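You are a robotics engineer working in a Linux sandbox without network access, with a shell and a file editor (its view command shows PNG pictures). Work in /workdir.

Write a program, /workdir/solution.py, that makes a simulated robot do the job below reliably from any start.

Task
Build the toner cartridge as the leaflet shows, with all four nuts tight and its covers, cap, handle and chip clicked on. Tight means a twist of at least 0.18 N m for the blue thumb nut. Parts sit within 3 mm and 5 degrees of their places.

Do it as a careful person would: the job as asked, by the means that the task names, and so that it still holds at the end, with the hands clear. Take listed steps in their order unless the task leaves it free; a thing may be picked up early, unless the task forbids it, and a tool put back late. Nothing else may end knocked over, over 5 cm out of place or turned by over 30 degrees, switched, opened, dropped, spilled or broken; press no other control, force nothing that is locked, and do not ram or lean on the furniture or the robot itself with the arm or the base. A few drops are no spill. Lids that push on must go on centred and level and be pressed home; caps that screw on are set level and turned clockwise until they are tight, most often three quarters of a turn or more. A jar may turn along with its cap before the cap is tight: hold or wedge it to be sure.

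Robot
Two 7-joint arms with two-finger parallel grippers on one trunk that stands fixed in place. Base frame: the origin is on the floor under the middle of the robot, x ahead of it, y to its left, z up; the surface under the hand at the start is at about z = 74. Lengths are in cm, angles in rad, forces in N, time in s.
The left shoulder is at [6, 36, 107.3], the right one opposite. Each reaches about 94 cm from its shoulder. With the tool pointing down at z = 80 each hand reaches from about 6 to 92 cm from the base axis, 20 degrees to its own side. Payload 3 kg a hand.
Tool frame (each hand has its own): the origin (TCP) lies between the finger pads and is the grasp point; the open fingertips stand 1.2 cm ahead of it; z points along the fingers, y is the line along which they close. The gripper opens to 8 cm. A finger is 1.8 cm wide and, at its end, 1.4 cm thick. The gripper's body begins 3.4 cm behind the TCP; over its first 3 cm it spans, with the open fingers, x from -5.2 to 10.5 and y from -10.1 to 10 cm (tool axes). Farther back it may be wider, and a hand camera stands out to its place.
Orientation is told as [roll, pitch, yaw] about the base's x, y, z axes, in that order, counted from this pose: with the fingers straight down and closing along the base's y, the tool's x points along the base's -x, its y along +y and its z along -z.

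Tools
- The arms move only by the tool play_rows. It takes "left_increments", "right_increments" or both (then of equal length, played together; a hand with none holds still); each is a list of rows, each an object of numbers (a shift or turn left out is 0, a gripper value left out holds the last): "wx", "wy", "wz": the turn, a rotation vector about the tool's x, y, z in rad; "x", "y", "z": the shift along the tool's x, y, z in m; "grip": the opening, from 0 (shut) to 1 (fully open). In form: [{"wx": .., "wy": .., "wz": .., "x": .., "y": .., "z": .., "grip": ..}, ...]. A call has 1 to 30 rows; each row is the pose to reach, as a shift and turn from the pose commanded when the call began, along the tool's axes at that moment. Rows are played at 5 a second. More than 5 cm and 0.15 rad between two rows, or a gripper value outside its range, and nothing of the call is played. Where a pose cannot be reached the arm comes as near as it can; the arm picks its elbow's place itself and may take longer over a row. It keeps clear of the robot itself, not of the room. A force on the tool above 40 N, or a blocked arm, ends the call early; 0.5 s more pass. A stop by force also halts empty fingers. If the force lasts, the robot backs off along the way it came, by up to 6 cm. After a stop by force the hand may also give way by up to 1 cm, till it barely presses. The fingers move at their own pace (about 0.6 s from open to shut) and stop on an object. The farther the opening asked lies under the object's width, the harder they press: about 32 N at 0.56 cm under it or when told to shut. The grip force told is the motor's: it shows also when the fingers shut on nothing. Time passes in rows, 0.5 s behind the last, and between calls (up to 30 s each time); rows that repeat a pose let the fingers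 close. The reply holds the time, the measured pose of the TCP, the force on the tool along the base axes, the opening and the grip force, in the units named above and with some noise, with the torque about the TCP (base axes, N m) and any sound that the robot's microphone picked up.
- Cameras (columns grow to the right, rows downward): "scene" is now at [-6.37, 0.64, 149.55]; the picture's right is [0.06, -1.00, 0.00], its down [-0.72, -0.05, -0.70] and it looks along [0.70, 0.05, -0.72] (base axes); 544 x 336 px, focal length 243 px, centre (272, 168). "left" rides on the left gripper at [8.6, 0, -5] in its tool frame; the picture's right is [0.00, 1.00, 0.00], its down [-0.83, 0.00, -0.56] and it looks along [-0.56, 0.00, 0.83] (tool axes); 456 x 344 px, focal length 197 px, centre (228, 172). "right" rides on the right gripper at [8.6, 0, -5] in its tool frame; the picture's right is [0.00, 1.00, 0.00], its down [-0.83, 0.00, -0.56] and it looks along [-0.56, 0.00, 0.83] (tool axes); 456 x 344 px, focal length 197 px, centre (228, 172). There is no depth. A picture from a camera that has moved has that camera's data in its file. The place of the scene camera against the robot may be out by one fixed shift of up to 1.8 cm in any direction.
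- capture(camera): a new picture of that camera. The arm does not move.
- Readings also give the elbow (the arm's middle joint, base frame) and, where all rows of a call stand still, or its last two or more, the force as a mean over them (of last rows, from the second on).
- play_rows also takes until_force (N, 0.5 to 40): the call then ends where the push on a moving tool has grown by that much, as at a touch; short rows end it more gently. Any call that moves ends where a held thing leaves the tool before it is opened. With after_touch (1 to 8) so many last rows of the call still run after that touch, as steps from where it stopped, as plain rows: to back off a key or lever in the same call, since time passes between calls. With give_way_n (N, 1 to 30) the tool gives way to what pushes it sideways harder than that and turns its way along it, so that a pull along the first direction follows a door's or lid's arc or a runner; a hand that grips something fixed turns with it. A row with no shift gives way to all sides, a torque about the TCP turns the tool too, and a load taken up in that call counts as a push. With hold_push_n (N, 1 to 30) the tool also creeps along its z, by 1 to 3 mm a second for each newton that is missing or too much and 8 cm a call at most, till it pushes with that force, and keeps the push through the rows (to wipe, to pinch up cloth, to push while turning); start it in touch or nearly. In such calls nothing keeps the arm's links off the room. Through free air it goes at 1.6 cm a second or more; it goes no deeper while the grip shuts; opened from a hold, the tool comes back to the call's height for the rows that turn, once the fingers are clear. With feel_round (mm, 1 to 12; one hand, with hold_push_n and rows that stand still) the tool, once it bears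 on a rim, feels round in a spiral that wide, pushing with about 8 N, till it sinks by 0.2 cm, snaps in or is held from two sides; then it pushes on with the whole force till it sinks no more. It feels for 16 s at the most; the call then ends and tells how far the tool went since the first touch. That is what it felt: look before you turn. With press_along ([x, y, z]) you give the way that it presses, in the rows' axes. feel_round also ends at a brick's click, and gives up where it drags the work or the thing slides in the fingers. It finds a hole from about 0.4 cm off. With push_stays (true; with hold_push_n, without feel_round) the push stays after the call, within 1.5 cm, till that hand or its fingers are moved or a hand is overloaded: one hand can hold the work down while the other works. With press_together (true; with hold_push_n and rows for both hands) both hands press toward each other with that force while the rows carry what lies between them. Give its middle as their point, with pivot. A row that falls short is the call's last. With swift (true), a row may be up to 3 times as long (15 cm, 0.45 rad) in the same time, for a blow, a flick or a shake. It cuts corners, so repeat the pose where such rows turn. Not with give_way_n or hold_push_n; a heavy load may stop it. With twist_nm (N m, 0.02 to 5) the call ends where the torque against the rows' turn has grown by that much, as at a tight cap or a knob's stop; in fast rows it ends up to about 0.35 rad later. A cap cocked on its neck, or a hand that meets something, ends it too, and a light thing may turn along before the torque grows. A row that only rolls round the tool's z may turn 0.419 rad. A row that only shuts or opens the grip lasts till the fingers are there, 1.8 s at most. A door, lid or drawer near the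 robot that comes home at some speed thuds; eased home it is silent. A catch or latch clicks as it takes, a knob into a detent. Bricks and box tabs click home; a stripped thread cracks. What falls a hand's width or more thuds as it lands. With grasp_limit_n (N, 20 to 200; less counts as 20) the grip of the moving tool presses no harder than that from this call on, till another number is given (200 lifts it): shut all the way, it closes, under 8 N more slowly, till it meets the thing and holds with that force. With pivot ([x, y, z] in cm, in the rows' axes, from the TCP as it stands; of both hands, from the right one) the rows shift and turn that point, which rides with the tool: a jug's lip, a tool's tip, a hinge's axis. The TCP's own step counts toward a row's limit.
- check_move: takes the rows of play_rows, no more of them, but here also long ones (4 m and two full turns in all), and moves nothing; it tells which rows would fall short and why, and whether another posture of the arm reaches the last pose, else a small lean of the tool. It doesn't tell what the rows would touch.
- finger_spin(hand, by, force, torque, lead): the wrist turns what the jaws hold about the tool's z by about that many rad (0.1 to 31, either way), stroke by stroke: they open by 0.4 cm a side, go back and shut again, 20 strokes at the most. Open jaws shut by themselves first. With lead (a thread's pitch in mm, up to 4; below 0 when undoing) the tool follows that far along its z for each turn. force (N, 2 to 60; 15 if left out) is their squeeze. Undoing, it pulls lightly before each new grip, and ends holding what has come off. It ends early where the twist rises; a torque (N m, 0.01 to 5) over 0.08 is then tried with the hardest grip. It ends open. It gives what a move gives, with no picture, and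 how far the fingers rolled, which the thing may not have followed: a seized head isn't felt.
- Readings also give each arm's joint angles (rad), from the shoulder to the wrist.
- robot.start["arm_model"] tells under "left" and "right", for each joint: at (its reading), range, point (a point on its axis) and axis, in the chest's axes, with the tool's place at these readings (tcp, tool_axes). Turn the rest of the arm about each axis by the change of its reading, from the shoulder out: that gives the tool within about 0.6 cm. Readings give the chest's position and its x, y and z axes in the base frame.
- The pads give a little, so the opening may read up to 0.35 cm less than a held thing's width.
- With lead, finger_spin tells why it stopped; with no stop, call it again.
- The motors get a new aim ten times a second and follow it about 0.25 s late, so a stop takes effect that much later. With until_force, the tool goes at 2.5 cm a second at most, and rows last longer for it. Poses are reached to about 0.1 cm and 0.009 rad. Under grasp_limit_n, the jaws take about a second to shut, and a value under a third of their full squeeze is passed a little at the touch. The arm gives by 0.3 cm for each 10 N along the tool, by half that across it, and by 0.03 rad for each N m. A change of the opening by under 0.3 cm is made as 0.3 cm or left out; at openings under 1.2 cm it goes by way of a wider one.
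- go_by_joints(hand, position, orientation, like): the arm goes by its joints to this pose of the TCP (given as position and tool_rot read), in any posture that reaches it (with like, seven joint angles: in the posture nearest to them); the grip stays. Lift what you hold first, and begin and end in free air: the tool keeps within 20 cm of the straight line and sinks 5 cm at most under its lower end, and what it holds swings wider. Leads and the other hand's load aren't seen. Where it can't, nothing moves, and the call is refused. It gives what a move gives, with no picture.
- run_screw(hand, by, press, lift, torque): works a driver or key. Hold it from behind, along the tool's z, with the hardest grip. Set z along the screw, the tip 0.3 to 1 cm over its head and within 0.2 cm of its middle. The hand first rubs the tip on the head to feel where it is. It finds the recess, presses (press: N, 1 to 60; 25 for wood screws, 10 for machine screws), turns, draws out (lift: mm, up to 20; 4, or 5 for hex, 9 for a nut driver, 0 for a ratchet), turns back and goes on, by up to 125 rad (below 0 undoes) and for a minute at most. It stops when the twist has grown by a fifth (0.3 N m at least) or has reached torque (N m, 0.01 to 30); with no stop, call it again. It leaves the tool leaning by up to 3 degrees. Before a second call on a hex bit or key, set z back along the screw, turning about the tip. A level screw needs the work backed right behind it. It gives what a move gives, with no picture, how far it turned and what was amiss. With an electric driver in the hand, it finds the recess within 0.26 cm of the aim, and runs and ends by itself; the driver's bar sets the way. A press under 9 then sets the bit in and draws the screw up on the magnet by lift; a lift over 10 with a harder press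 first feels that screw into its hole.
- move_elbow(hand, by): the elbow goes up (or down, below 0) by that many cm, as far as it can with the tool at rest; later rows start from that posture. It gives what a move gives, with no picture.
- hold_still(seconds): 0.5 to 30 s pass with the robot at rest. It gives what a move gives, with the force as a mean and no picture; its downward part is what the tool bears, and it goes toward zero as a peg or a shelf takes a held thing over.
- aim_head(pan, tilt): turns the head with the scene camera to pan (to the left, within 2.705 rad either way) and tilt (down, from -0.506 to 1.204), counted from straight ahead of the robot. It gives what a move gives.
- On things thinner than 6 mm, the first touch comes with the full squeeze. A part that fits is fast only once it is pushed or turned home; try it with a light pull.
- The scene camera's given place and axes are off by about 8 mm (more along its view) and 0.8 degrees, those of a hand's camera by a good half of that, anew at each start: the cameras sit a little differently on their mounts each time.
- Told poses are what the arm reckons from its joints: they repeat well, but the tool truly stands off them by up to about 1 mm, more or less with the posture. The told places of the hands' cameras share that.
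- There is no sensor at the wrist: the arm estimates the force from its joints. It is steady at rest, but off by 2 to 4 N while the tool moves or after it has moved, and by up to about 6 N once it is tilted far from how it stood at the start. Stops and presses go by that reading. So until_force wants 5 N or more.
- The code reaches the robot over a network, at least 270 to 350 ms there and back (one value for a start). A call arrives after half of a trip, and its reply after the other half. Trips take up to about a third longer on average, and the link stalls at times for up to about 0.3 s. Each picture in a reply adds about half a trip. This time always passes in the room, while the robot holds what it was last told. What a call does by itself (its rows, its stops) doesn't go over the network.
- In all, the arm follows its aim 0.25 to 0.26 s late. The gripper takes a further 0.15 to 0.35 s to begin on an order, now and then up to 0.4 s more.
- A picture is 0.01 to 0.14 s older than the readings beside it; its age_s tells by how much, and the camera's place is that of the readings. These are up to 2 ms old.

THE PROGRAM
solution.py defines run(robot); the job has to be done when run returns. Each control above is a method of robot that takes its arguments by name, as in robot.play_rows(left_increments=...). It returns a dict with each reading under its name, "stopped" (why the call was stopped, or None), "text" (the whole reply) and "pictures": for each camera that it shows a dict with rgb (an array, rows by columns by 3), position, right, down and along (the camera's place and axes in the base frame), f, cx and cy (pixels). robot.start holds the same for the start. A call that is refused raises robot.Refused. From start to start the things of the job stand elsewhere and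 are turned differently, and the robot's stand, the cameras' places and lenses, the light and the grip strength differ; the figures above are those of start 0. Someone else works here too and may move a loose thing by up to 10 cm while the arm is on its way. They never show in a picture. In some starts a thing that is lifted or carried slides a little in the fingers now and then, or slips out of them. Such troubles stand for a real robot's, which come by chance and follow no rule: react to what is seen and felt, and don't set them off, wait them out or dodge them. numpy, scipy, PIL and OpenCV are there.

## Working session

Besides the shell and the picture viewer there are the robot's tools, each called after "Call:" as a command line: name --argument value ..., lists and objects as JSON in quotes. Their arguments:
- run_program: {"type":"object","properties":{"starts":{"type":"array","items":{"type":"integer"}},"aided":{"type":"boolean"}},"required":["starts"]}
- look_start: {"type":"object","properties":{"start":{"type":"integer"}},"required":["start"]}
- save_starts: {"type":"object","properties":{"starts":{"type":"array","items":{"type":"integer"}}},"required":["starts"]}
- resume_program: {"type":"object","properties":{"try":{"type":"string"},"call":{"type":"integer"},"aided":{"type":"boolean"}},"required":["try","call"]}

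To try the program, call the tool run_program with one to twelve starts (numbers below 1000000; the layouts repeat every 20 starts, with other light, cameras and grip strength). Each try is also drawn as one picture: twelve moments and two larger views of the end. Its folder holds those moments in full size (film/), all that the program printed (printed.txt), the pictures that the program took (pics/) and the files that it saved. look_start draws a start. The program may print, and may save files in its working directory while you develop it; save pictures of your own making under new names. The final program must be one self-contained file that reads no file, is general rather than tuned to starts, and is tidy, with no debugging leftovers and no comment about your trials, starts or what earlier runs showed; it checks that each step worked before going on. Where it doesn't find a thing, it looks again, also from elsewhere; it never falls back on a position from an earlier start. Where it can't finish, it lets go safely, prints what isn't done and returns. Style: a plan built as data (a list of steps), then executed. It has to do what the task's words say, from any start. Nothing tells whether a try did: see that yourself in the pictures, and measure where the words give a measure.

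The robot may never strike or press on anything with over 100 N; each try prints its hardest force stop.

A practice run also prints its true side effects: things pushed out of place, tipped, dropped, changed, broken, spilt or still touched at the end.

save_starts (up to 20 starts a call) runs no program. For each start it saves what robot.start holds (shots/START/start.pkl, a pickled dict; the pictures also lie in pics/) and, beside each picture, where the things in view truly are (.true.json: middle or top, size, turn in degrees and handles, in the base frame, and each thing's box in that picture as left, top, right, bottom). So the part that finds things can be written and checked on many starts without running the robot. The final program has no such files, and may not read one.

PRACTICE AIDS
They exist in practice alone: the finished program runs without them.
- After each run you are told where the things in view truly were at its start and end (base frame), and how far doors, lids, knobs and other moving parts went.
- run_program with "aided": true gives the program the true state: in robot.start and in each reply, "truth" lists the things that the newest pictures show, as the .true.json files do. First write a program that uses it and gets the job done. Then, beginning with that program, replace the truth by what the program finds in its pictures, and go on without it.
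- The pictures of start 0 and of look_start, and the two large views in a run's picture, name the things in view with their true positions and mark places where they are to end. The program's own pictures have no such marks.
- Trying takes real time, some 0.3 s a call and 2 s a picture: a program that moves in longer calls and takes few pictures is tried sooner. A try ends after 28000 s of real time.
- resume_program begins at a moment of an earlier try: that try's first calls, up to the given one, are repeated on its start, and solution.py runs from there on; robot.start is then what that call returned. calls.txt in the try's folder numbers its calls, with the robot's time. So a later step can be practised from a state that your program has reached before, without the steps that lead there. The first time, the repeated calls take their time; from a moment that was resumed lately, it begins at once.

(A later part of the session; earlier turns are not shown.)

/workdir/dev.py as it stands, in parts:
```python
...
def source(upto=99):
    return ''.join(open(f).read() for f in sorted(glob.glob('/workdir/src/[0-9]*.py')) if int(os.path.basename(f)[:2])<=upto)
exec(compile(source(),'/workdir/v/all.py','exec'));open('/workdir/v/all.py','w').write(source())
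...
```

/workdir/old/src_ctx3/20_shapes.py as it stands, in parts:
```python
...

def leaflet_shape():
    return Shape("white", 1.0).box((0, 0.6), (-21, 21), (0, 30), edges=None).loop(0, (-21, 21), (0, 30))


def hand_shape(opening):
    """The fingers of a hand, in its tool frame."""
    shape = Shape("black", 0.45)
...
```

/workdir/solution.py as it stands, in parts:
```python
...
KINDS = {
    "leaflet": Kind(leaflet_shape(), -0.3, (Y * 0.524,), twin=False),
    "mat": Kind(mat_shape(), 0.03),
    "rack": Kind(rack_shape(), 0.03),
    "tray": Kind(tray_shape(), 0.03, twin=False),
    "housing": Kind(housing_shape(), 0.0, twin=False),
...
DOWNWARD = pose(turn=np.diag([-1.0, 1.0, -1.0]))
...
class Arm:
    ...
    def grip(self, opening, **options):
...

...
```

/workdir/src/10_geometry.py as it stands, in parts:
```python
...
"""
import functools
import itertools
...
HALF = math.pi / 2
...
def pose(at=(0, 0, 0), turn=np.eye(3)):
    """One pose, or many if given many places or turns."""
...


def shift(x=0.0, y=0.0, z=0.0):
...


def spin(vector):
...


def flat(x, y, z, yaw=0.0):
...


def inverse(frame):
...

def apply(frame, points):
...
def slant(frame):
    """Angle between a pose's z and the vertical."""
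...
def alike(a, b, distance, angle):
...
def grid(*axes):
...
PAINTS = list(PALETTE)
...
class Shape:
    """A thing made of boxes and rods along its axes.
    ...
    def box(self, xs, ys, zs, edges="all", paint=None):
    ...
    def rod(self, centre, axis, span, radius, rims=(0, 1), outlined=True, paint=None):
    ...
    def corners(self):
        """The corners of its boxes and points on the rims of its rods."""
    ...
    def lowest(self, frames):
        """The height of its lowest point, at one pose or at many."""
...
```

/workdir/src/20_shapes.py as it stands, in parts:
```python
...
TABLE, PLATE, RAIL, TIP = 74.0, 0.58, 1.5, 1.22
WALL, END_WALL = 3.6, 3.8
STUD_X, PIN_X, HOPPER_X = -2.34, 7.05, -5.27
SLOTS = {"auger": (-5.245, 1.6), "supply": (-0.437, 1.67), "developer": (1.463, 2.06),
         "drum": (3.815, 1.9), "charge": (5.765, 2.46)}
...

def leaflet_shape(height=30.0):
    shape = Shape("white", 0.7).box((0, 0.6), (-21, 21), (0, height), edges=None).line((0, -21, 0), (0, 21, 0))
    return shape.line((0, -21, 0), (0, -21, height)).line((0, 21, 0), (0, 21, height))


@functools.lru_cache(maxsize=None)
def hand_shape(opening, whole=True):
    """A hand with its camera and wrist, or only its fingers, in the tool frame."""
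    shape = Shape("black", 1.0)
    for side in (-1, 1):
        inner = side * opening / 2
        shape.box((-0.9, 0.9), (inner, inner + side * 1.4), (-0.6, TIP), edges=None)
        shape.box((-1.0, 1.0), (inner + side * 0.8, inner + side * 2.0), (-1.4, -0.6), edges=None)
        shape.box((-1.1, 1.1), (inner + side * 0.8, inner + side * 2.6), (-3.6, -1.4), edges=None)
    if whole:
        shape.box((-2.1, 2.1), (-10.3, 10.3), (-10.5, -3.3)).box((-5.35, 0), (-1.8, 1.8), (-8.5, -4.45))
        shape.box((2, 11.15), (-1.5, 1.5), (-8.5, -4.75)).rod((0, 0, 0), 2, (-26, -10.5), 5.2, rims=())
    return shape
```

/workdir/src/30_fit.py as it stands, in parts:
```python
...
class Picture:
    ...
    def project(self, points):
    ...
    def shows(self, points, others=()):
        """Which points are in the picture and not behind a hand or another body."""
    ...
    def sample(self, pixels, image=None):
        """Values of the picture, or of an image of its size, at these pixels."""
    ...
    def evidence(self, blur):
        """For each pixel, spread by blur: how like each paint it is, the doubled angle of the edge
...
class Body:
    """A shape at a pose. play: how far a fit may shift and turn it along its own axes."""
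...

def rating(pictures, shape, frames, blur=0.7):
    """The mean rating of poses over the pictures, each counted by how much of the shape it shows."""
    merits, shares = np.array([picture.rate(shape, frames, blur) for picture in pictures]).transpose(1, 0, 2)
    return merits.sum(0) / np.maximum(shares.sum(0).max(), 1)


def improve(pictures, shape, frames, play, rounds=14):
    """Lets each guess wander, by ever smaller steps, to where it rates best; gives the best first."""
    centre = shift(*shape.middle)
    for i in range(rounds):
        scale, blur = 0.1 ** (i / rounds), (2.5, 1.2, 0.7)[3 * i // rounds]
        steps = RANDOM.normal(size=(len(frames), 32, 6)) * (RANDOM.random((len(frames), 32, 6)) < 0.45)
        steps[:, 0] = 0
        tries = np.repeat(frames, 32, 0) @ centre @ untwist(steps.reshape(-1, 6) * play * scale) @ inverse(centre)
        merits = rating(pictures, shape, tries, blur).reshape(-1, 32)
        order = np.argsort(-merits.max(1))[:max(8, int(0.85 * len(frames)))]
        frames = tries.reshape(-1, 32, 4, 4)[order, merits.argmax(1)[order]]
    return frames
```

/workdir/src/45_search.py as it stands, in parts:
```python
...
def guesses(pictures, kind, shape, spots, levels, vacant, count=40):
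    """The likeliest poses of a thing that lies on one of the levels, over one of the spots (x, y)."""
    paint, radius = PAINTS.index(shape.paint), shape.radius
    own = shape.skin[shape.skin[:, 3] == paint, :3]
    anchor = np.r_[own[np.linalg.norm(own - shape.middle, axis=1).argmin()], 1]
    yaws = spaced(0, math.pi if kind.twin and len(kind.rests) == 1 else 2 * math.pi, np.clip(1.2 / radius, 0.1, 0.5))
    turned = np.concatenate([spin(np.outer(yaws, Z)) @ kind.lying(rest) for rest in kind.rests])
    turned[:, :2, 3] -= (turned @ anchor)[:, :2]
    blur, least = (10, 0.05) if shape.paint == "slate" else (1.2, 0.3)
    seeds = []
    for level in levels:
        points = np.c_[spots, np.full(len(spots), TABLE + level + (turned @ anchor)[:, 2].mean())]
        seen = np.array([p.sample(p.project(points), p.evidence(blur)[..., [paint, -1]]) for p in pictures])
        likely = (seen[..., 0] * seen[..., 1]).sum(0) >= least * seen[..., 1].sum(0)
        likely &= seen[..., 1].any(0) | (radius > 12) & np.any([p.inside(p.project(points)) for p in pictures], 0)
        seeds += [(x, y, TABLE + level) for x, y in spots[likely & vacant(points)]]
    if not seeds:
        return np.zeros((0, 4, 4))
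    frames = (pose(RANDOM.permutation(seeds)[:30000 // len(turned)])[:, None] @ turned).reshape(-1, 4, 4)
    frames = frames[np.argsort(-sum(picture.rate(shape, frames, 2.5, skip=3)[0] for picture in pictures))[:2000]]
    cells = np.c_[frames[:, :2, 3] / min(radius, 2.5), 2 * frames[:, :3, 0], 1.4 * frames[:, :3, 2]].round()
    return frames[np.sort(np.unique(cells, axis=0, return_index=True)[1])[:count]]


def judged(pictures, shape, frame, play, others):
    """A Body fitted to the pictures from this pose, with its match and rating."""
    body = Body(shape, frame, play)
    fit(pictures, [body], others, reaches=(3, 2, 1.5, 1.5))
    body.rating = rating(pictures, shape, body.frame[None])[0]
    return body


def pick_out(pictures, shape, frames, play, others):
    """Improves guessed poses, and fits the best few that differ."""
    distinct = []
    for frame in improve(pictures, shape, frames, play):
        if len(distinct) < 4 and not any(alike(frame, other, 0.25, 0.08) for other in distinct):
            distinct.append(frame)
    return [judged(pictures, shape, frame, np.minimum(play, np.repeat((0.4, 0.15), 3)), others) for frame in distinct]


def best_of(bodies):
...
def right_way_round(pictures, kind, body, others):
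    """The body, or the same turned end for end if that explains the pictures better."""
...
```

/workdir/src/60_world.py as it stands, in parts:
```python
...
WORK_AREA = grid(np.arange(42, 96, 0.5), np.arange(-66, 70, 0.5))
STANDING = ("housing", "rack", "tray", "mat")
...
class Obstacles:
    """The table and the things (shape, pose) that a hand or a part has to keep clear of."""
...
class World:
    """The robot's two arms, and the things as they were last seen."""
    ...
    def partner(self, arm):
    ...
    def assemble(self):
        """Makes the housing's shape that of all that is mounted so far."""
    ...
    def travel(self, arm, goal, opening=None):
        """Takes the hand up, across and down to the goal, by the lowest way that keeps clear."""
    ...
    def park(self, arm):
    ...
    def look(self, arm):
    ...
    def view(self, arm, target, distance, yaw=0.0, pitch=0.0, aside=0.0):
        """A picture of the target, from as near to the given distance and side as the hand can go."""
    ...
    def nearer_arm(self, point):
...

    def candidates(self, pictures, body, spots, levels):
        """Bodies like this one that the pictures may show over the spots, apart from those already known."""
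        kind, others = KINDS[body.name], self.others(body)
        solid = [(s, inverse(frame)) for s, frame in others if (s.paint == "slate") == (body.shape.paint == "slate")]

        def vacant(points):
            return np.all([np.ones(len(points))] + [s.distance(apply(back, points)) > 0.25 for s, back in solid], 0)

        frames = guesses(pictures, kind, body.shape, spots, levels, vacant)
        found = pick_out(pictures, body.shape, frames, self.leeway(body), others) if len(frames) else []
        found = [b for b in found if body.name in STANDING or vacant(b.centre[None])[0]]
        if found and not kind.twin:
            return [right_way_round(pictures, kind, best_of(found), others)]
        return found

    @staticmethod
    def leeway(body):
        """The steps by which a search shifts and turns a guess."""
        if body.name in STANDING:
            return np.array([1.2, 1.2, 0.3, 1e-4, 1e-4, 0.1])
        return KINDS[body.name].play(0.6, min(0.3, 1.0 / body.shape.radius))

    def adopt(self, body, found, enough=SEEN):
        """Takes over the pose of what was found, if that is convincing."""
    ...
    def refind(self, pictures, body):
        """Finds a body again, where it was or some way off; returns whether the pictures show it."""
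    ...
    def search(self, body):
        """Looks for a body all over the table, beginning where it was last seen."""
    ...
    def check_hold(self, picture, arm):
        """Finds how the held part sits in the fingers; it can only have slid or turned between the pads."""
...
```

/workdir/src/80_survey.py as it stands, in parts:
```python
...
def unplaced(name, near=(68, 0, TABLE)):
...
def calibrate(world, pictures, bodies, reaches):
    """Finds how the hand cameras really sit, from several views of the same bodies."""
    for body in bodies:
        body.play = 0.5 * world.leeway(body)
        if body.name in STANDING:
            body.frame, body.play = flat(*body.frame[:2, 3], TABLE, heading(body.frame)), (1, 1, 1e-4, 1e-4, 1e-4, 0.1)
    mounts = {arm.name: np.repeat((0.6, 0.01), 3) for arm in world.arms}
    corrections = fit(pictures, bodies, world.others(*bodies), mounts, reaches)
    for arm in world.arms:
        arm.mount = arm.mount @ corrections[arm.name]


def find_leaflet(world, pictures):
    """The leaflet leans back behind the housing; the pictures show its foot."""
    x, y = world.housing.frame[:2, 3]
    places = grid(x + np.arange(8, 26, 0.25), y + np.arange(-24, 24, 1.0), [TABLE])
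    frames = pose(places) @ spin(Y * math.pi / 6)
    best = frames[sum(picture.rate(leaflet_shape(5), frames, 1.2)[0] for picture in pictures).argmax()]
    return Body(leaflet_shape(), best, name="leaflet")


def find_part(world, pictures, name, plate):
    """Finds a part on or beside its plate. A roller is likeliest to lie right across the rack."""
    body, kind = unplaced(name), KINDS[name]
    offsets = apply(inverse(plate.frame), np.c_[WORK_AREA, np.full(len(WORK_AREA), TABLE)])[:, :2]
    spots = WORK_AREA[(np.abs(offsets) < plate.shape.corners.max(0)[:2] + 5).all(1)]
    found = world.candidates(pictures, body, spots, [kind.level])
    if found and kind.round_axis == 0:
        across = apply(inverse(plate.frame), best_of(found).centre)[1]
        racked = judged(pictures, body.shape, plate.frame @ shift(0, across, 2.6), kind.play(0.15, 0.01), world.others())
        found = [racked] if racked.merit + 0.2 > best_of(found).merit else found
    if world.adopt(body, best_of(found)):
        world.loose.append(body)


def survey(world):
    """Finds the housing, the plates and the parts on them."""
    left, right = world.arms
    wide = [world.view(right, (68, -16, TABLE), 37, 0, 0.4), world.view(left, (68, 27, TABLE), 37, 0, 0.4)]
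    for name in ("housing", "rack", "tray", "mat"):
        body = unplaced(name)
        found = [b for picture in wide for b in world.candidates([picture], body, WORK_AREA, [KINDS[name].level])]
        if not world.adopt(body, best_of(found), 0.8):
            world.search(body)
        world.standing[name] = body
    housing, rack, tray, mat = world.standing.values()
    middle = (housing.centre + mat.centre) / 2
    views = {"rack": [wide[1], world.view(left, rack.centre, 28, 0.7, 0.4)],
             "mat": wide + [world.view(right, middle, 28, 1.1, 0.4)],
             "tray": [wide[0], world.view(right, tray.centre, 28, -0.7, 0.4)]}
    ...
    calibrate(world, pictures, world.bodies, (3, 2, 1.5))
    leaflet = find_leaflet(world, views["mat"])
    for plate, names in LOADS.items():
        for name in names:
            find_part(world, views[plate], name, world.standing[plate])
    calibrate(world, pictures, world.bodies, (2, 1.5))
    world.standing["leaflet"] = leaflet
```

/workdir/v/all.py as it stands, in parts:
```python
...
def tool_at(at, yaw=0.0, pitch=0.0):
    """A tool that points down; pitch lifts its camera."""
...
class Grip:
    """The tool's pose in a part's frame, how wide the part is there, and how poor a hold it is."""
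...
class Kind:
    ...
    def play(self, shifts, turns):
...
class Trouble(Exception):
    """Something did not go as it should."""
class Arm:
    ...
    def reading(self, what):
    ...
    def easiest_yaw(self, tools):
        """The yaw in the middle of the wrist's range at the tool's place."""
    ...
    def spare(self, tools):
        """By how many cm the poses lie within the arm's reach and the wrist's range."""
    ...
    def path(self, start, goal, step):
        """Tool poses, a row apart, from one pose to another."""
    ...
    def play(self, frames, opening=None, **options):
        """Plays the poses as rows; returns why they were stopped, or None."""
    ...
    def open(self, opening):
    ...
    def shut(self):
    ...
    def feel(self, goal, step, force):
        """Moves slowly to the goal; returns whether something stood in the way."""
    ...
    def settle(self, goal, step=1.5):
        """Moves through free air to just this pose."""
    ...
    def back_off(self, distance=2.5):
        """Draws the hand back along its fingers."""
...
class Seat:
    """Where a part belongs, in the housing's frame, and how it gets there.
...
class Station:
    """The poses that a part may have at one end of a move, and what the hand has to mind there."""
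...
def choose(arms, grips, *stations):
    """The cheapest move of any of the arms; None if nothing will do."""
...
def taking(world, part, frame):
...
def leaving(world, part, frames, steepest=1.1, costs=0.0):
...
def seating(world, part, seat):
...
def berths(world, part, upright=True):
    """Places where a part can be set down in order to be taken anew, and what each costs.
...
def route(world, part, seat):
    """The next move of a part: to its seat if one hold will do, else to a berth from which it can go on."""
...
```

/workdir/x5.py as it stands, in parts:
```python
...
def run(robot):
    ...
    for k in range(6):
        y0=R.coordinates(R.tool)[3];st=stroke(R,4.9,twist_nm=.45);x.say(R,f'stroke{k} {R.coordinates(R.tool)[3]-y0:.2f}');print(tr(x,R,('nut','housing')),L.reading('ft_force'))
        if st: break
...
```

View /workdir/v/a25.png

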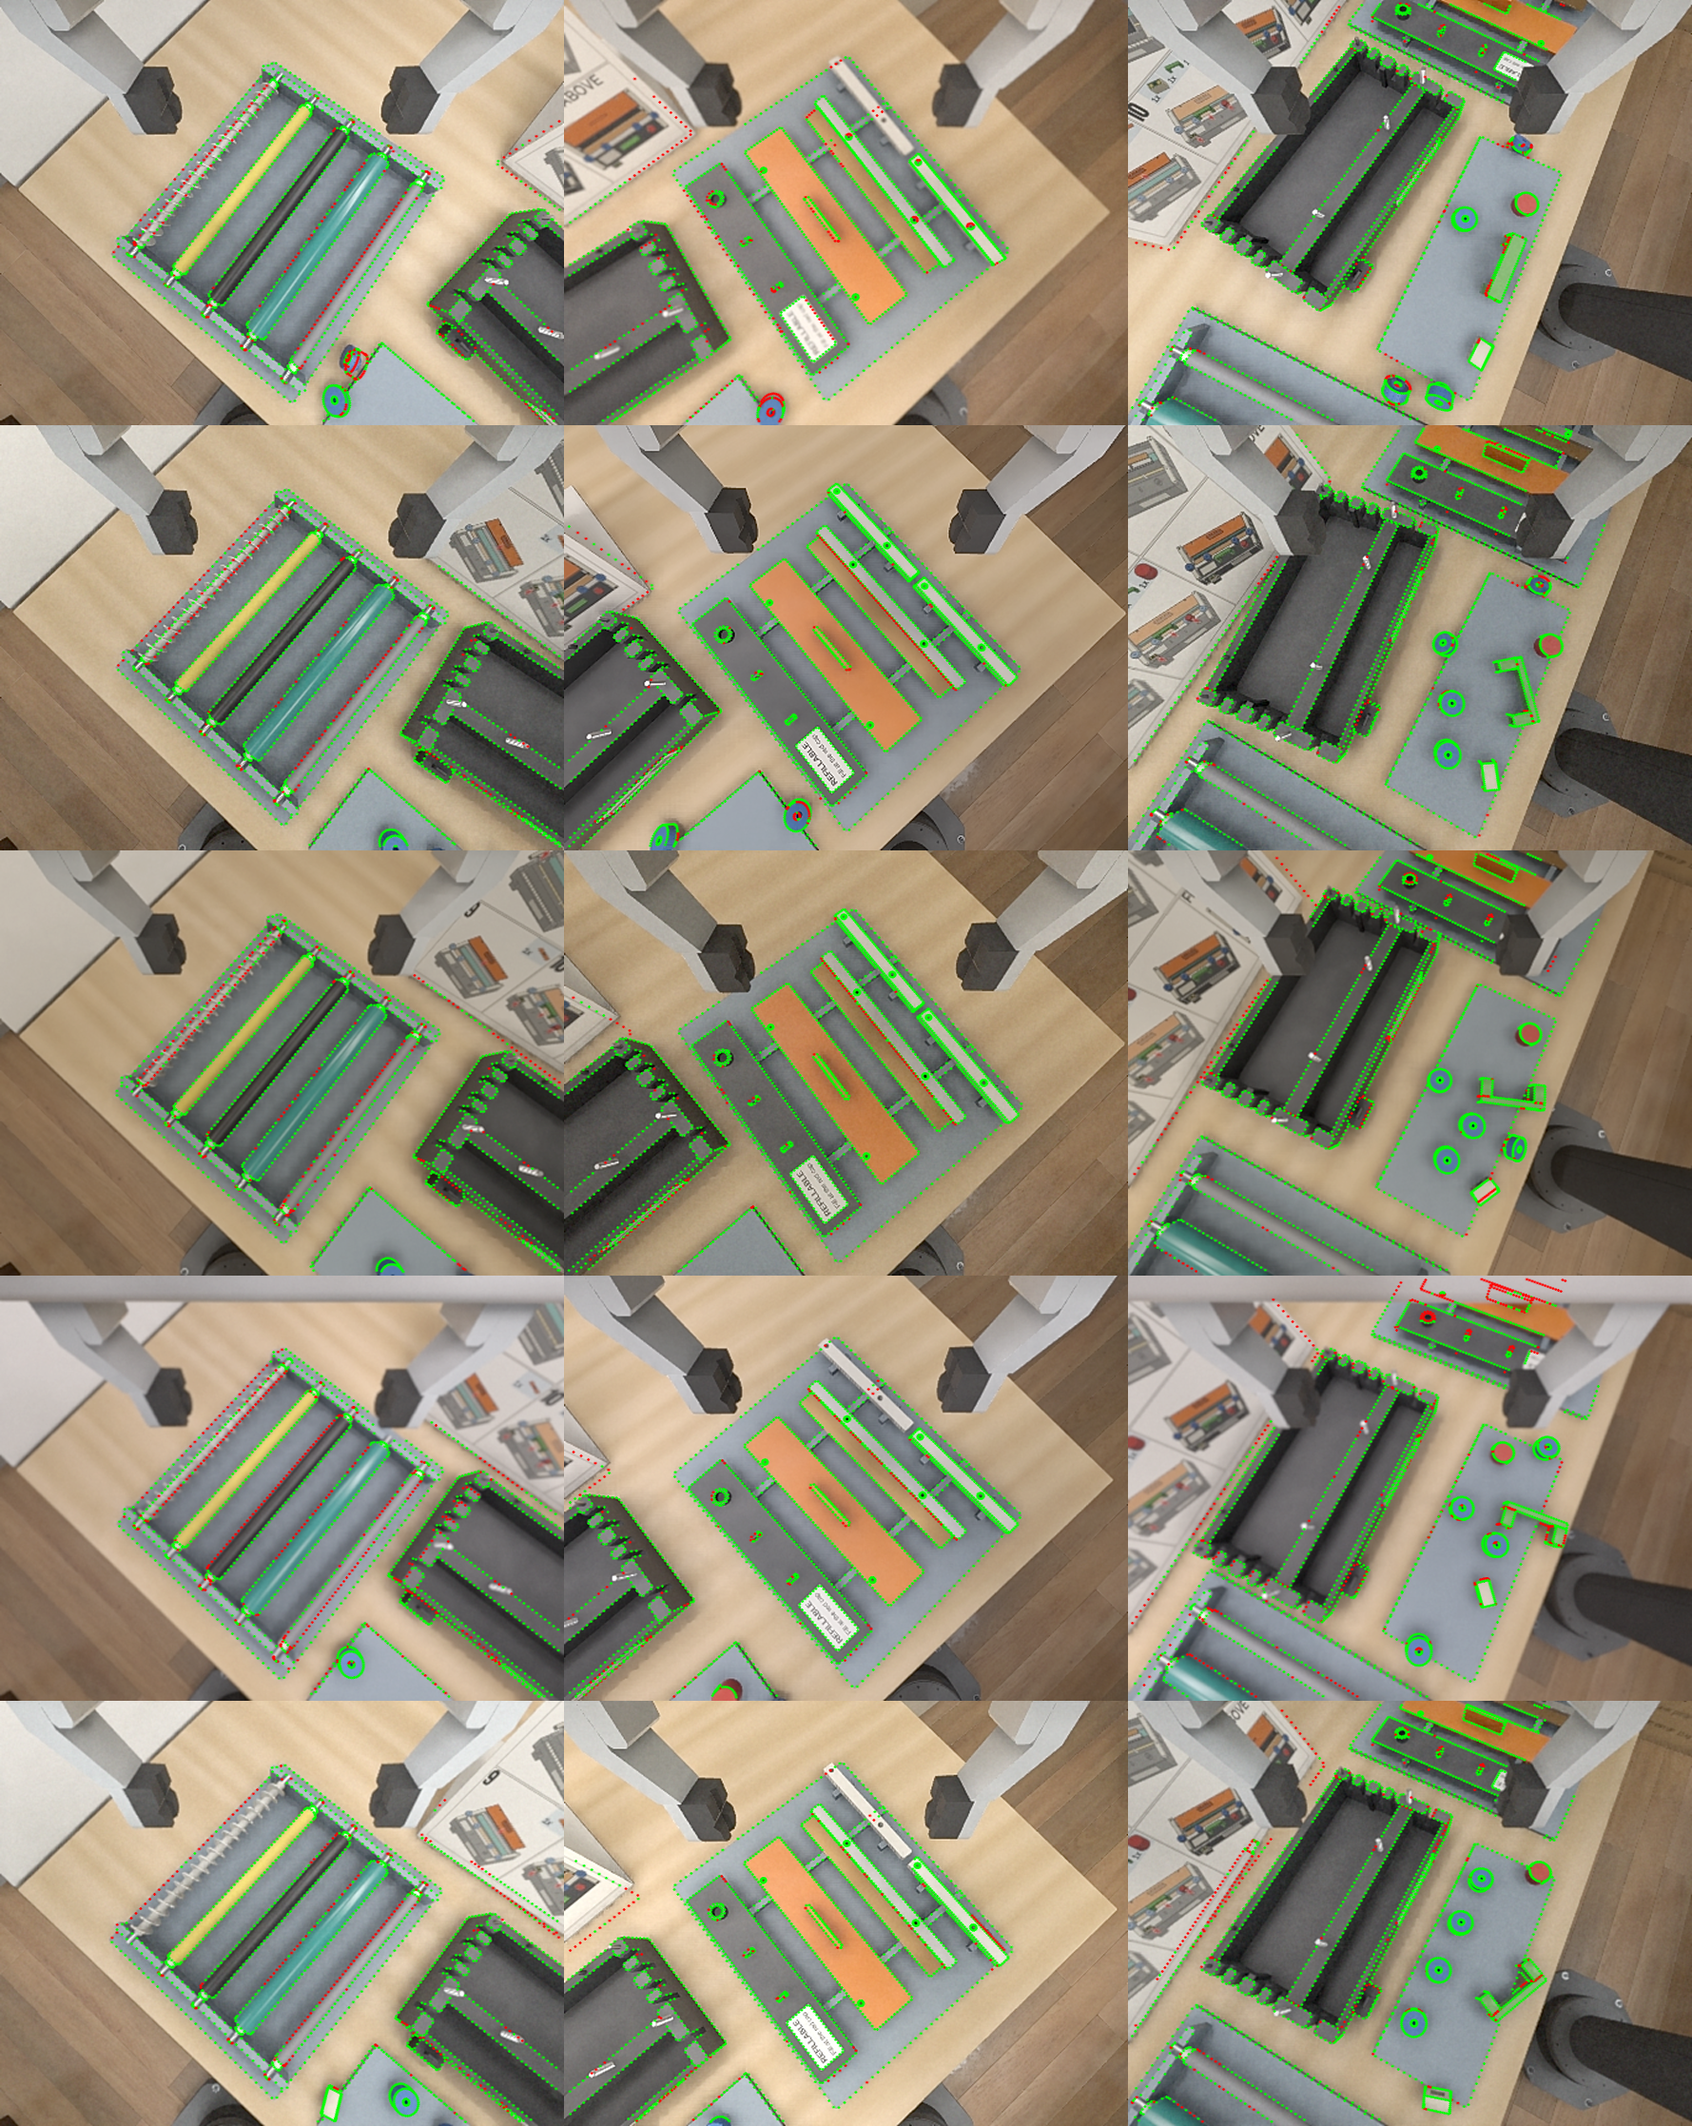

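```bash
cd /workdir && python3 - <<'E'
def sub(p,*pairs):
    p='/workdir/src/'+p;s=open(p).read()
    for a,b in zip(pairs[::2],pairs[1::2]):
        assert a in s,(p,a);s=s.replace(a,b)
    open(p,'w').write(s)
open('/workdir/ed.py','w').write('''def sub(p,*pairs):
    p='/workdir/src/'+p;s=open(p).read()
    for a,b in zip(pairs[::2],pairs[1::2]):
        assert s.count(a)>=1,(p,a);s=s.replace(a,b)
    open(p,'w').write(s)
def cut(p,a,b,new):
    p='/workdir/src/'+p;s=open(p).read();i=s.index(a);j=s.index(b,i+1) if b else len(s)
    open(p,'w').write(s[:i]+new+s[j:])
''')
from ed import *
cut('20_shapes.py','def leaflet_shape','@functools','''def leaflet_shape():
    """A board wider than the leaflet, to keep clear of."""
    return Shape("white", 2.0).box((0, 0.6), (-32, 32), (0, 30), edges=None)


''')
sub('20_shapes.py','''    shape = Shape("black", 1.0)
''','''    shape = Shape("black", 1.0).box((-2.1, 2.1), (-10.3, 10.3), (-5.5, -3.3))
''','shape.box((-2.1, 2.1), (-10.3, 10.3), (-10.5, -3.3)).box','shape.box((-2.1, 2.1), (-10.3, 10.3), (-10.5, -5.5)).box','or only its fingers, in','or only what that camera sees of it, in')
cut('80_survey.py','def find_leaflet','def find_part','''def find_leaflet(world, pictures):
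    """The leaflet leans back behind the housing; its foot is where the table turns white."""
    x, y = world.housing.frame[:2, 3]
    xs = x + np.arange(8, 26, 0.2)
    points = grid(xs, y + np.arange(-10, 10, 0.5), [TABLE])
    shown = np.array([p.shows(points, world.others()) for p in pictures])
    white = np.array([p.sample(p.project(points), p.evidence(0.7)[..., PAINTS.index("white")]) for p in pictures])
    counts, whites = (values.sum(0).reshape(len(xs), -1).sum(1) for values in (shown, shown * white))
    foot = xs[np.cumsum(0.2 * counts - whites).argmax()]
    return Body(leaflet_shape(), shift(foot, y, TABLE) @ spin(Y * math.pi / 6), name="leaflet")


''')
cut('80_survey.py','def find_part','def survey','''def find_part(world, pictures, name, plate):
    """Finds a part on or beside its plate. A roller is likeliest to lie right across the rack."""
    body, kind, found = unplaced(name), KINDS[name], []
    if kind.round_axis == 0:
        frames = plate.frame @ pose(grid([0], np.arange(-12, 12, 0.1), [2.6]))
        frames = frames[world.vacancy(body)(frames)]
        best = frames[rating(pictures, body.shape, frames).argmax()]
        found = [judged(pictures, body.shape, best, kind.play(0.1, 0.01), world.others())]
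    if not world.adopt(body, best_of(found), 0.9):
        offsets = apply(inverse(plate.frame), np.c_[WORK_AREA, np.full(len(WORK_AREA), TABLE)])[:, :2]
        spots = WORK_AREA[(np.abs(offsets) < plate.shape.corners.max(0)[:2] + 5).all(1)]
        if not world.adopt(body, best_of(world.candidates(pictures, body, spots, [kind.level]))):
            return
    world.loose.append(body)


''')
sub('80_survey.py','''    leaflet = find_leaflet(world, views["mat"])
''','''    known, world.standing["leaflet"] = world.bodies, find_leaflet(world, views["mat"])
''','''    calibrate(world, pictures, world.bodies, (2, 1.5))
    world.standing["leaflet"] = leaflet
''','''    calibrate(world, pictures, known + world.loose, (2, 1.5))
''','body.play = 0.5 * world.leeway(body)','body.play = 0.2 * world.leeway(body)')
cut('60_world.py','    def candidates','    @staticmethod','''    def vacancy(self, body):
        """A function that tells at which poses the body would not lie inside another."""
        solid = [(shape, inverse(frame)) for shape, frame in self.others(body)
                 if (shape.paint == "slate") == (body.shape.paint == "slate")]
        probes = body.shape.middle + np.outer(np.linspace(-0.35, 0.35, 5) * np.ptp(body.shape.corners[:, 0]), X)
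        if body.name in STANDING:
            probes[:, 2] = 0.2

        def vacant(frames):
            points = (probes @ frames[:, :3, :3].transpose(0, 2, 1) + frames[:, None, :3, 3]).reshape(-1, 3)
            inside = np.any([np.zeros(len(points))] + [s.distance(apply(back, points)) < 0.08 for s, back in solid], 0)
            return inside.reshape(-1, 5).sum(1) < 2
        return vacant

    def candidates(self, pictures, body, spots, levels):
        """Bodies like this one that the pictures may show over the spots, apart from those already known."""
        kind, others, vacant = KINDS[body.name], self.others(body), self.vacancy(body)
        frames = guesses(pictures, kind, body.shape, spots, levels, vacant)
        found = pick_out(pictures, body.shape, frames, self.leeway(body), others, vacant)
        if found and not kind.twin:
            return [right_way_round(pictures, kind, best_of(found), others)]
        return found

''')
sub('45_search.py','spots[likely & vacant(points)]','spots[likely]','''[:2000]]
''','''[:3000]]
''','''    return frames[np.sort(np.unique(cells, axis=0, return_index=True)[1])[:count]]
''','''    frames = frames[np.sort(np.unique(cells, axis=0, return_index=True)[1])]
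    return frames[vacant(frames)][:count]
''','def pick_out(pictures, shape, frames, play, others):','def pick_out(pictures, shape, frames, play, others, vacant=None):','improve(pictures, shape, frames, play):','improve(pictures, shape, frames, play, vacant):')
s=open('/workdir/src/30_fit.py').read();i=s.index('def rating(');tail=s[i:];open('/workdir/src/30_fit.py','w').write(s[:i].rstrip()+'\n')
tail=tail.replace('play, rounds=14','play, vacant=None, rounds=14').replace('''    for i in range(rounds):
''','''    for i in range(rounds):
        if not len(frames):
            break
''').replace('''[order, merits.argmax(1)[order]]
''','''[order, merits.argmax(1)[order]]
        frames = frames[vacant(frames)] if vacant else frames
''')
sub('45_search.py','def judged(',tail.rstrip()+'\n\n\ndef judged(')
E
cat > src/85_skills.py <<'E'


# ---------------------------------------------------------------- taking, setting down, pressing

ATTEMPTS = 9
NUDGES = ((0, 0), (0.1, 0), (-0.1, 0), (0, 0.1), (0, -0.1))


def examine(world, arm, part, tool):
    """Looks closely at a part from two sides of a tool pose, and at the housing if the part is on it."""
    world.park(world.partner(arm))
    target = part.centre if KINDS[part.name].small else np.r_[tool[:2, 3], part.centre[2]]
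    pictures = [world.view(arm, target, 17, arm.yaw(tool), aside=aside) for aside in (-5.5, 5.5)]
    if part is not world.housing and math.dist(target, world.housing.centre) < 17:
        world.refind(pictures, world.housing)
    return world.refind(pictures, part)


def take(world, part, move):
    """Closes the fingers on the part."""
    arm, tool = move.arm, move.tool()
    world.travel(arm, tool @ shift(z=-2.5), move.grip.to_take)
    arm.settle(tool @ shift(z=-2.5))
    if arm.feel(tool, 0.5, 8) and not alike(arm.tool, tool, 0.3, 0.05):
        arm.back_off(4)
        arm.shunned.append(tool)
        raise Trouble(f"the fingers met something on their way to the {part.name}")
    arm.shut()
    if abs(arm.opening + 0.1 - move.grip.width) > 0.35:
        arm.open(move.grip.to_take)
        arm.back_off()
        raise Trouble(f"the fingers did not close on the {part.name}")
    arm.held, arm.move, arm.in_hand = part, move, inverse(move.grip.frame)
    part.frame = arm.tool @ arm.in_hand


def let_go(arm):
    arm.open(arm.move.grip.to_leave)
    arm.back_off()


def place_held(arm, station):
    """The best of a station's poses for the part as it now sits in the hand, or None."""
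    move = choose([arm], [Grip(inverse(arm.in_hand), arm.move.grip.width, 0.0)], station)
    return move and move.frames[0]


def set_down(world, arm, wanted):
    """Sets the held part down where wanted or, if that can no longer be done, on some berth."""
    part = arm.held
    frames, costs = berths(world, part)
    station = leaving(world, part, np.r_[[wanted], frames], costs=np.r_[-2, costs])
    goal = place_held(arm, station)
    if goal is not None:
        world.travel(arm, shift(z=2) @ goal @ inverse(arm.in_hand))
        with contextlib.suppress(Trouble):
            world.check_hold(world.look(arm), arm)
        goal = place_held(arm, station)
    if goal is not None:
        world.travel(arm, shift(z=2) @ goal @ inverse(arm.in_hand))
        arm.settle(shift(z=2) @ goal @ inverse(arm.in_hand))
    depth = 2 if goal is not None else part.shape.lowest(part.frame) - TABLE
    arm.feel(shift(z=-depth) @ arm.aim, 0.5, 7)
    let_go(arm)


def push(arm):
    """Presses straight down, harder and harder, until something clicks; returns whether it did."""
    clicks = arm.clicks
    for _ in range(9):
        clicked = arm.clicks > clicks
        stopped = arm.play(arm.path(arm.aim, shift(z=-0.25) @ arm.aim, 0.13))
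        if clicked or stopped or arm.reading("ft_force")[2] > 30:
            break
    arm.play([shift(z=0.05) @ arm.tool] * 2)
    return arm.clicks > clicks


def stance(world, arms, tools, opening, extra=()):
    """The best of some tool poses, given in the housing's frame with their costs, for a hand that holds nothing."""
    grips = [Grip(tool, opening - 1.4, cost) for tool, cost in tools]
    return choose(arms, grips, Station(world.housing.frame[None], Obstacles(world.others() + list(extra)), True))


def fingertips_over(points, yaws):
    """Poses of a tool whose fingertips hang just over one of the points."""
    return [(flat(*point) @ shift(z=0.6) @ spin(Z * yaw) @ spin(Y * pitch) @ shift(z=TIP) @ DOWNWARD, 0.1 * i)
            for i, point in enumerate(points) for yaw in yaws for pitch in (-0.3, -0.15, 0, 0.15, 0.3)]


def press_home(world, seat):
    """Presses a part that lies on its seat with the closed fingertips; returns whether it clicked."""
    clicked = False
    for points in seat.presses:
        move = stance(world, world.arms, fingertips_over(apply(seat.frame, points), np.arange(8) * math.pi / 4), 0.0)
        if move:
            world.park(world.partner(move.arm))
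            world.travel(move.arm, shift(z=1) @ move.tool(), 0.0)
            clicks = move.arm.clicks
            move.arm.feel(shift(z=-0.7) @ move.tool(), 0.3, 7)
            push(move.arm)
            clicked |= move.arm.clicks > clicks
            move.arm.back_off()
    return clicked


# ---------------------------------------------------------------- mounting a part

def take_bearings(world, arm):
    """Looks at the held part and at the housing."""
    picture = world.look(arm)
    world.check_hold(picture, arm)
    if not world.refind([picture], world.housing):
        world.search(world.housing)
        return False
    return True


def put_on(world, arm, seat, nudge):
    """Lines the held part up over its seat and lowers it; returns whether it went all the way."""
    part, kind = arm.held, KINDS[seat.name]

    def tool_for(height):
        goal = place_held(arm, seating(world, part, seat))
        if goal is None:
            raise Trouble(f"the {part.name} can't be mounted as it is held")
        return shift(*nudge, height - seat.release) @ goal @ inverse(arm.in_hand)

    for _ in range(3):
        world.travel(arm, tool_for(seat.stops[0] + 2))
        if take_bearings(world, arm) and alike(arm.tool, tool_for(seat.stops[0] + 2), 1.5, 0.15):
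            break
    for height, below in zip(seat.stops, seat.stops[1:] + (seat.release,)):
        for _ in range(3):
            arm.settle(tool_for(height), 1.0)
            take_bearings(world, arm)
            if alike(arm.tool, tool_for(height), 0.15, 0.015):
                break
        arm.settle(tool_for(height), 1.0)
        before = arm.in_hand
        arm.feel(tool_for(below), 0.3, 7)
        world.check_hold(world.look(arm), arm)
        distance, angle = kind.off(part.frame, world.housing.frame @ shift(z=below) @ seat.frame)
        if distance > 0.35 or kind.off(before, arm.in_hand)[1] > (0.15 if kind.small else 0.04):
            arm.go([(shift(z=seat.stops[0] + 1 - below) @ arm.tool, 1.0)])
            return False
    return True


def is_on(world, part, seat):
    distance, angle = KINDS[part.name].off(part.frame, world.housing.frame @ shift(z=seat.rest) @ seat.frame)
    return distance < 0.3 and angle < (0.2 if KINDS[part.name].small else 0.06)


def next_part(world, seat):
    """The handiest loose part of the kind that the seat takes."""
    parts = [part for part in world.loose if part.name == seat.name]
    if not parts:
        parts = [unplaced(seat.name)]
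        world.search(parts[0])
        world.loose += parts
    goal = world.housing.frame @ seat.frame
    return min(parts, key=lambda part: math.dist(part.centre, goal[:3, 3]) + 30 * slant(part.frame))


def recover(world):
    """Sets down what a hand still holds, and takes the hands off the work."""
    for arm in world.arms:
        for _ in range(2):
            with contextlib.suppress(Trouble):
                if arm.held:
                    set_down(world, arm, shift(z=0.1) @ arm.move.frames[0])
                elif arm.pressing:
                    arm.back_off()


def mount(world, seat):
    """Brings a part to its seat, by as many moves as it takes, and makes sure that it sits there."""
    part, nudges = next_part(world, seat), itertools.cycle(NUDGES)
    arm, clicked = None, False
    for _ in range(ATTEMPTS):
        try:
            move = None if arm and is_on(world, part, seat) else route(world, part, seat)
            arm = move.arm if move else arm or world.nearer_arm(part.centre)
            if not examine(world, arm, part, move.tool() if move else arm.tool):
                world.search(part)
                continue
            if is_on(world, part, seat):
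                world.loose.remove(part)
                world.mounted[seat] = seat.rest
                world.assemble()
                if seat.presses and not clicked and not press_home(world, seat):
                    break
                return
            move = route(world, part, seat)
            if move is None:
                raise Trouble(f"no hand can move the {part.name} on")
            if move.arm is not arm:
                continue
            take(world, part, move)
            if not move.to_seat:
                set_down(world, arm, move.frames[1])
                continue
            clicks = arm.clicks
            if not any(put_on(world, arm, seat, next(nudges)) for _ in range(4)):
                raise Trouble(f"the {part.name} would not go on")
            clicked = bool(seat.presses) and (arm.clicks > clicks or push(arm))
            let_go(arm)
            part.frame = world.housing.frame @ shift(z=seat.rest) @ seat.frame
        except Trouble as trouble:
            print(f"  {trouble}")
            recover(world)
    raise Trouble(f"the {part.name} is not home")


def draw_near(world, easy=72.0, farthest=3.8):
    """Slides the housing toward the robot if it stands at the end of the arms' reach."""
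    housing = world.housing
    things = Obstacles([(body.shape, body.frame) for body in world.bodies if body is not housing]).points
    for _ in range(3):
        ways = [way for way in np.arange(0, min(housing.frame[0, 3] - easy, farthest), 0.2)
                if housing.shape.distance(apply(inverse(shift(-way) @ housing.frame), things)).min() > 1.2]
        move = choose(world.arms, KINDS["housing"].grips, taking(world, housing, housing.frame))
        if not move or max(ways, default=0) < 1:
            return
        with contextlib.suppress(Trouble):
            if not examine(world, move.arm, housing, move.tool()):
                world.search(housing)
            elif alike(housing.frame, move.frames[0], 1.0, 0.05):
                move.frames[0] = housing.frame
                take(world, housing, move)
                move.arm.feel(shift(-max(ways)) @ move.arm.aim, 0.5, 15)
                let_go(move.arm)
                return


# ---------------------------------------------------------------- tightening a nut

STROKE, LEAD, NUT_OPENING, NUT_HOLD = 4.9, 0.1, 3.3, 2.0
SWEEP = Shape(step=1.0).rod((0, 0, 0), 2, (3, 30), 11.5)


def hold_down(world, arm, turning):
    """Presses on the bearing bar of the arm's side, so that the housing does not turn with a nut."""
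    points = [(x, 13.3 * arm.side, END_WALL + 0.8) for x in (2, 0.5, -5.5)]
    tools = fingertips_over(points, np.array([0, -0.3, 0.3]) - arm.side * HALF)
    for looked in (False, True):
        move = stance(world, [arm], tools, 0.0, [(SWEEP, pose(turning))])
        if move is None:
            return
        world.travel(arm, shift(z=0 if looked else 5) @ move.tool(), 0.0)
        if not looked and not world.refind([world.look(arm)], world.housing):
            return
    arm.play([arm.aim] * 10, hold_push_n=15, push_stays=True)
    arm.pressing = True


def stroke(arm):
    """Turns the held nut as far as the wrist goes and takes it anew; returns whether the twist stopped it."""
    turn = [{"wz": STROKE * i / 12, "z": 0.0015 * i / 12} for i in range(1, 13)]
    back = [{"wz": STROKE * i / 12} for i in range(11, -1, -1)]
    rows = turn + [turn[-1], {**turn[-1], "grip": NUT_OPENING / 8}] + back + [{}, {"grip": 0.0}]
    return bool(arm.rows(rows, twist_nm=0.45))


def twist_borne(arm):
    """Turns on in small steps, and gives the mean torque that the nut then bears."""
    torques = []
    for _ in range(9):
        arm.play([arm.aim @ spin(Z * 0.1)])
        torques.append(arm.reading("moment")[2])
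    return np.mean(torques[2:])


def screw_down(world, arm, seat):
    """Runs a nut down its stud until it slips in the fingers; returns whether it came to that."""
    def start():
        centre = apply(world.housing.frame @ seat.frame, Z * NUT_HOLD)
        return tool_at(centre, arm.easiest_yaw(pose(centre)) + STROKE / 2)

    def take_hold():
        arm.settle(start())
        arm.shut()
        if abs(arm.opening - 2.5) > 0.3:
            raise Trouble("the fingers did not close on the nut")

    world.travel(arm, shift(z=4) @ start(), NUT_OPENING + 0.5)
    before = start()
    if not world.refind([world.look(arm)], world.housing) or not alike(before, start(), 1.0, 0.2):
        raise Trouble("the housing is not where it was")
    arm.settle(shift(z=2) @ start())
    if arm.feel(start(), 0.5, 8):
        raise Trouble("the fingers met something on their way to the nut")
    take_hold()
    expected = 2 * math.pi * world.mounted[seat] / LEAD / STROKE
    for strokes in range(1, 15):
        stopped = stroke(arm)
        if stopped:
            arm.open(NUT_OPENING)
            take_hold()
        if stopped or strokes > expected:
            if twist_borne(arm) > 0.14:
                return True
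            arm.open(NUT_OPENING)
            take_hold()
    return False


def height_on_stud(world, arm, seat):
    """How far above its seat the pictures show a nut."""
    height = world.mounted.pop(seat)
    world.assemble()
    nut = Body(KINDS["nut"].shape, world.housing.frame @ shift(z=height) @ seat.frame, name="nut")
    pictures = [world.view(arm, nut.centre, 15, arm.yaw(arm.tool), aside=aside) for aside in (-4, 4)]
    world.refind(pictures, world.housing)
    heights = np.arange(-0.1, 1.0, 0.03)
    frames = world.housing.frame @ pose(np.outer(heights, Z)) @ seat.frame
    world.mounted[seat] = max(heights[rating(pictures, nut.shape, frames).argmax()], 0.0)
    world.assemble()
    return world.mounted[seat]


def tighten(world, seat):
    """Screws down the nut that waits on this stud, while the other hand holds the housing."""
    for _ in range(4):
        stud = apply(world.housing.frame @ seat.frame, Z * NUT_HOLD)
        arms = sorted(world.arms, key=lambda arm: -arm.side * seat.frame[1, 3])
        arm = next((arm for arm in arms if arm.spare(tool_at(stud)) > 0.3), None)
        if arm is None:
            break
        try:
            other = world.partner(arm)
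            if arm is not arms[0]:
                world.park(other)
            elif not other.pressing:
                world.park(arm)
                hold_down(world, other, stud)
            if not other.pressing:
                world.park(other)
            try:
                tight = screw_down(world, arm, seat)
            finally:
                arm.open(NUT_OPENING)
                arm.back_off()
            if height_on_stud(world, arm, seat) < 0.2 and tight:
                return
        except Trouble as trouble:
            print(f"  {trouble}")
            recover(world)
            world.search(world.housing)
    raise Trouble("the nut is not tight")
E
cat > src/90_plan.py <<'E'


# ---------------------------------------------------------------- the plan

def roller_seat(name):
    """There is no room for fingers beside a seated roller: it is let go in the mouth of its slots."""
    x, bottom = SLOTS[name]
    mouth = END_WALL - 0.15 - bottom
    return Seat(name, flat(x, 0, bottom + 0.3, -HALF), (mouth + 0.6,), mouth)


def bar_seat(y):
    return Seat("bar", shift(0.31, y, END_WALL), (2.45, 1.15), 0.15)


def nut_seat(y):
    return Seat("nut", shift(STUD_X, y, 4.2 if abs(y) < 10 else 4.6), (1.6,), 0.75, rest=0.62)


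LID = Seat("lid", flat(HOPPER_X, 0, 3.2, -HALF), (0.8,), 0.1,
           presses=([(0, 0, 0.8)], [(-6, -0.3, 0.8)], [(6, -0.3, 0.8)]))
METERING = Seat("metering", flat(STUD_X, 0, WALL, -HALF), (2.2,), 0.25)
NUTS = [nut_seat(y) for y in (-6.2, -13.3, 6.2, 13.3)]
GUARD = Seat("guard", flat(5.21, 0, WALL, -HALF), (0.8,), 0.12,
             presses=([(0, 2.0, 0.26)], [(-6.5, 2.0, 0.26)], [(6.5, 2.0, 0.26)]))
CHIP = Seat("chip", flat(-8.73, 9.53, 1.53, -HALF), (1.15,), 0.12, presses=([(0, -0.3, 1.48), (0, -0.6, 1.48)],))
HANDLE = Seat("handle", flat(HOPPER_X, 0, 4.0, -HALF), (1.15,), 0.12, presses=([(0, 0, 2.75)],))
CAP = Seat("cap", shift(HOPPER_X, -8.8, 4.0), (1.2,), 0.12, presses=([(0, 0, 1.42)],))

PLAN = [
    ("find the parts", survey),
    ("set the housing within reach", draw_near),
    ("lay in the auger", mount, roller_seat("auger")),
    ("lay in the supply roller", mount, roller_seat("supply")),
    ("lay in the developer roller", mount, roller_seat("developer")),
    ("lay in the charge roller", mount, roller_seat("charge")),
    ("lay in the drum", mount, roller_seat("drum")),
    ("put on the left bearing bar", mount, bar_seat(13.3)),
    ("put on the right bearing bar", mount, bar_seat(-13.3)),
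    ("click on the hopper lid", mount, LID),
    ("put on the metering bar", mount, METERING),
    *[(f"put on nut {i}", mount, seat) for i, seat in enumerate(NUTS, 1)],
    *[(f"tighten nut {i}", tighten, seat) for i, seat in enumerate(NUTS, 1)],
    ("click on the drum guard", mount, GUARD),
    ("click on the chip", mount, CHIP),
    ("click on the handle", mount, HANDLE),
    ("click on the cap", mount, CAP),
]


def run(robot):
    world = World(robot)
    for done, (title, skill, *arguments) in enumerate(PLAN):
        try:
            skill(world, *arguments)
        except (Trouble, robot.Refused) as trouble:
            print(f"Stopped: {trouble}. Not done: {'; '.join(step[0] for step in PLAN[done:])}.")
            break
        print(f"Done: {title}.")
    recover(world)
    for arm in world.arms:
        with contextlib.suppress(Trouble):
            world.park(arm)
E
sed -i 's/^import functools/import contextlib\nimport functools/' src/10_geometry.py
export OMP_NUM_THREADS=1 OPENBLAS_NUM_THREADS=1; (python3 t3.py 20 21 22 243 24 > /tmp/o1 2>&1 &  python3 t3.py 25 26 27 28 29 >/tmp/o2 2>&1; wait); cat /tmp/o1 /tmp/o2 | sed 's/housing.*leaflet 0.00.0.00;//'
```

```text
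--- 20 12.3 17 leaflet [84.872  7.805 74.   ]
 drum 0.73/0.88; supply 0.81/0.98; developer 0.73/0.87; charge 0.71/0.73; auger 0.53/0.58; guard 0.94/1.19; metering 0.84/1.23; lid 0.85/1.20; bar 0.92/1.24; bar 0.90/1.25; cap 0.93/1.28; handle 0.76/0.97; nut 0.89/1.19; nut 0.90/1.18; nut 0.90/1.16; nut 0.86/1.19; chip 0.72/0.92
--- 21 13.1 17 leaflet [89.476 -8.655 74.   ]
 drum 0.71/0.87; supply 0.86/0.99; developer 0.80/0.88; charge 0.74/0.78; auger 0.55/0.70; guard 0.92/1.26; metering 0.87/1.15; lid 0.82/1.16; bar 0.93/1.28; bar 0.88/1.24; cap 0.93/1.35; handle 0.83/1.06; nut 0.90/1.20; nut 0.88/1.17; nut 0.89/1.16; nut 0.88/1.20; chip 0.82/0.84
--- 22 12.7 17 leaflet [86.346 12.147 74.   ]
 drum 0.83/0.93; supply 0.85/1.05; developer 0.86/0.85; charge 0.78/0.75; auger 0.62/0.64; guard 0.95/1.24; metering 0.88/1.19; lid 0.88/1.22; bar 0.83/1.39; bar 0.89/1.22; cap 0.94/1.30; handle 0.76/1.11; nut 0.93/1.21; nut 0.93/1.19; nut 0.91/1.18; nut 0.91/1.17; chip 0.90/0.92
--- 243 12.8 17 leaflet [86.828  4.721 74.   ]
 drum 0.75/0.92; supply 0.80/1.02; developer 0.77/0.80; charge 0.69/0.75; auger 0.55/0.68; guard 0.94/1.30; metering 0.84/1.23; lid 0.86/1.00; bar 0.97/1.29; bar 0.95/1.35; cap 0.93/1.32; handle 0.82/0.99; nut 0.89/1.22; nut 0.92/1.20; nut 0.91/1.19; nut 0.91/1.19; chip 0.70/0.96
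--- 24 12.5 17 leaflet [84.751  5.887 74.   ]
 drum 0.79/0.92; supply 0.84/0.96; developer 0.76/0.89; charge 0.74/0.72; auger 0.53/0.70; guard 0.93/1.28; metering 0.84/1.21; lid 0.84/1.18; bar 0.94/1.26; bar 0.89/1.15; cap 0.90/1.23; handle 0.74/1.11; nut 0.91/1.17; nut 0.88/1.16; nut 0.89/1.16; nut 0.82/0.73; chip 0.86/1.01
--- 25 11.7 17 leaflet [86.696  6.296 74.   ]
 drum 0.80/0.91; supply 0.84/1.07; developer 0.83/0.82; charge 0.74/0.76; auger 0.60/0.61; guard 0.89/1.20; metering 0.85/1.09 ERR[ 0.02 -0.31 -0.47]; lid 0.80/1.12; bar 0.73/1.29; bar 0.72/1.32; cap 0.94/1.32; handle 0.74/1.11; nut 0.92/1.21; nut 0.79/1.02; nut 0.88/1.05; nut 0.71/0.74 ERR[ 0.01  0.44 -0.07]; chip 0.69/0.98
--- 26 12.4 17 leaflet [85.155  3.946 74.   ]
 drum 0.82/0.95; supply 0.87/1.03; developer 0.86/0.73; charge 0.75/0.77; auger 0.51/0.70 ERR[ 0.    0.28 -0.04]; guard 0.93/1.23; metering 0.84/1.27; lid 0.89/1.19; bar 0.97/1.29; bar 0.95/1.27; cap 0.93/1.30; handle 0.84/0.98; nut 0.93/1.19; nut 0.93/1.18; nut 0.91/1.11; nut 0.86/1.01; chip 0.91/0.94
--- 27 12.6 17 leaflet [86.634  2.057 74.   ]
 drum 0.78/0.93; supply 0.83/1.02; developer 0.79/0.82; charge 0.75/0.79; auger 0.51/0.64; guard 0.94/1.18; metering 0.85/1.23; lid 0.85/1.11; bar 0.98/1.29; bar 0.95/1.02; cap 0.92/1.35; handle 0.83/0.92; nut 0.91/1.16; nut 0.91/1.16; nut 0.92/1.16; nut 0.89/1.05; chip 0.59/0.89
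--- 28 12.8 17 leaflet [90.89  10.144 74.   ]
 drum 0.77/0.88; supply 0.86/0.95 ERR[ 0.07  0.28 -0.04]; developer 0.77/0.83 ERR[ 0.08  0.29 -0.03]; charge 0.72/0.77; auger 0.54/0.70; guard 0.94/1.23; metering 0.89/1.13; lid 0.83/1.21; bar 0.93/1.27; bar 0.91/1.33 ERR[ 0.06 -0.01 -0.25]; cap 0.91/1.25; handle 0.79/0.91; nut 0.87/1.17; nut 0.88/1.17; nut 0.90/1.12; nut 0.89/1.16; chip 0.83/0.97
--- 29 12.1 17 leaflet [90.196  3.822 74.   ]
 drum 0.79/0.91; supply 0.86/1.10; developer 0.81/0.80; charge 0.74/0.79; auger 0.58/0.68; guard 0.95/1.26; metering 0.83/1.23; lid 0.86/1.16; bar 0.97/1.21; bar 0.93/1.30; cap 0.91/1.26; handle 0.82/0.91; nut 0.92/1.20; nut 0.92/1.20; nut 0.91/1.19; nut 0.93/1.18; chip 0.89/0.93
```

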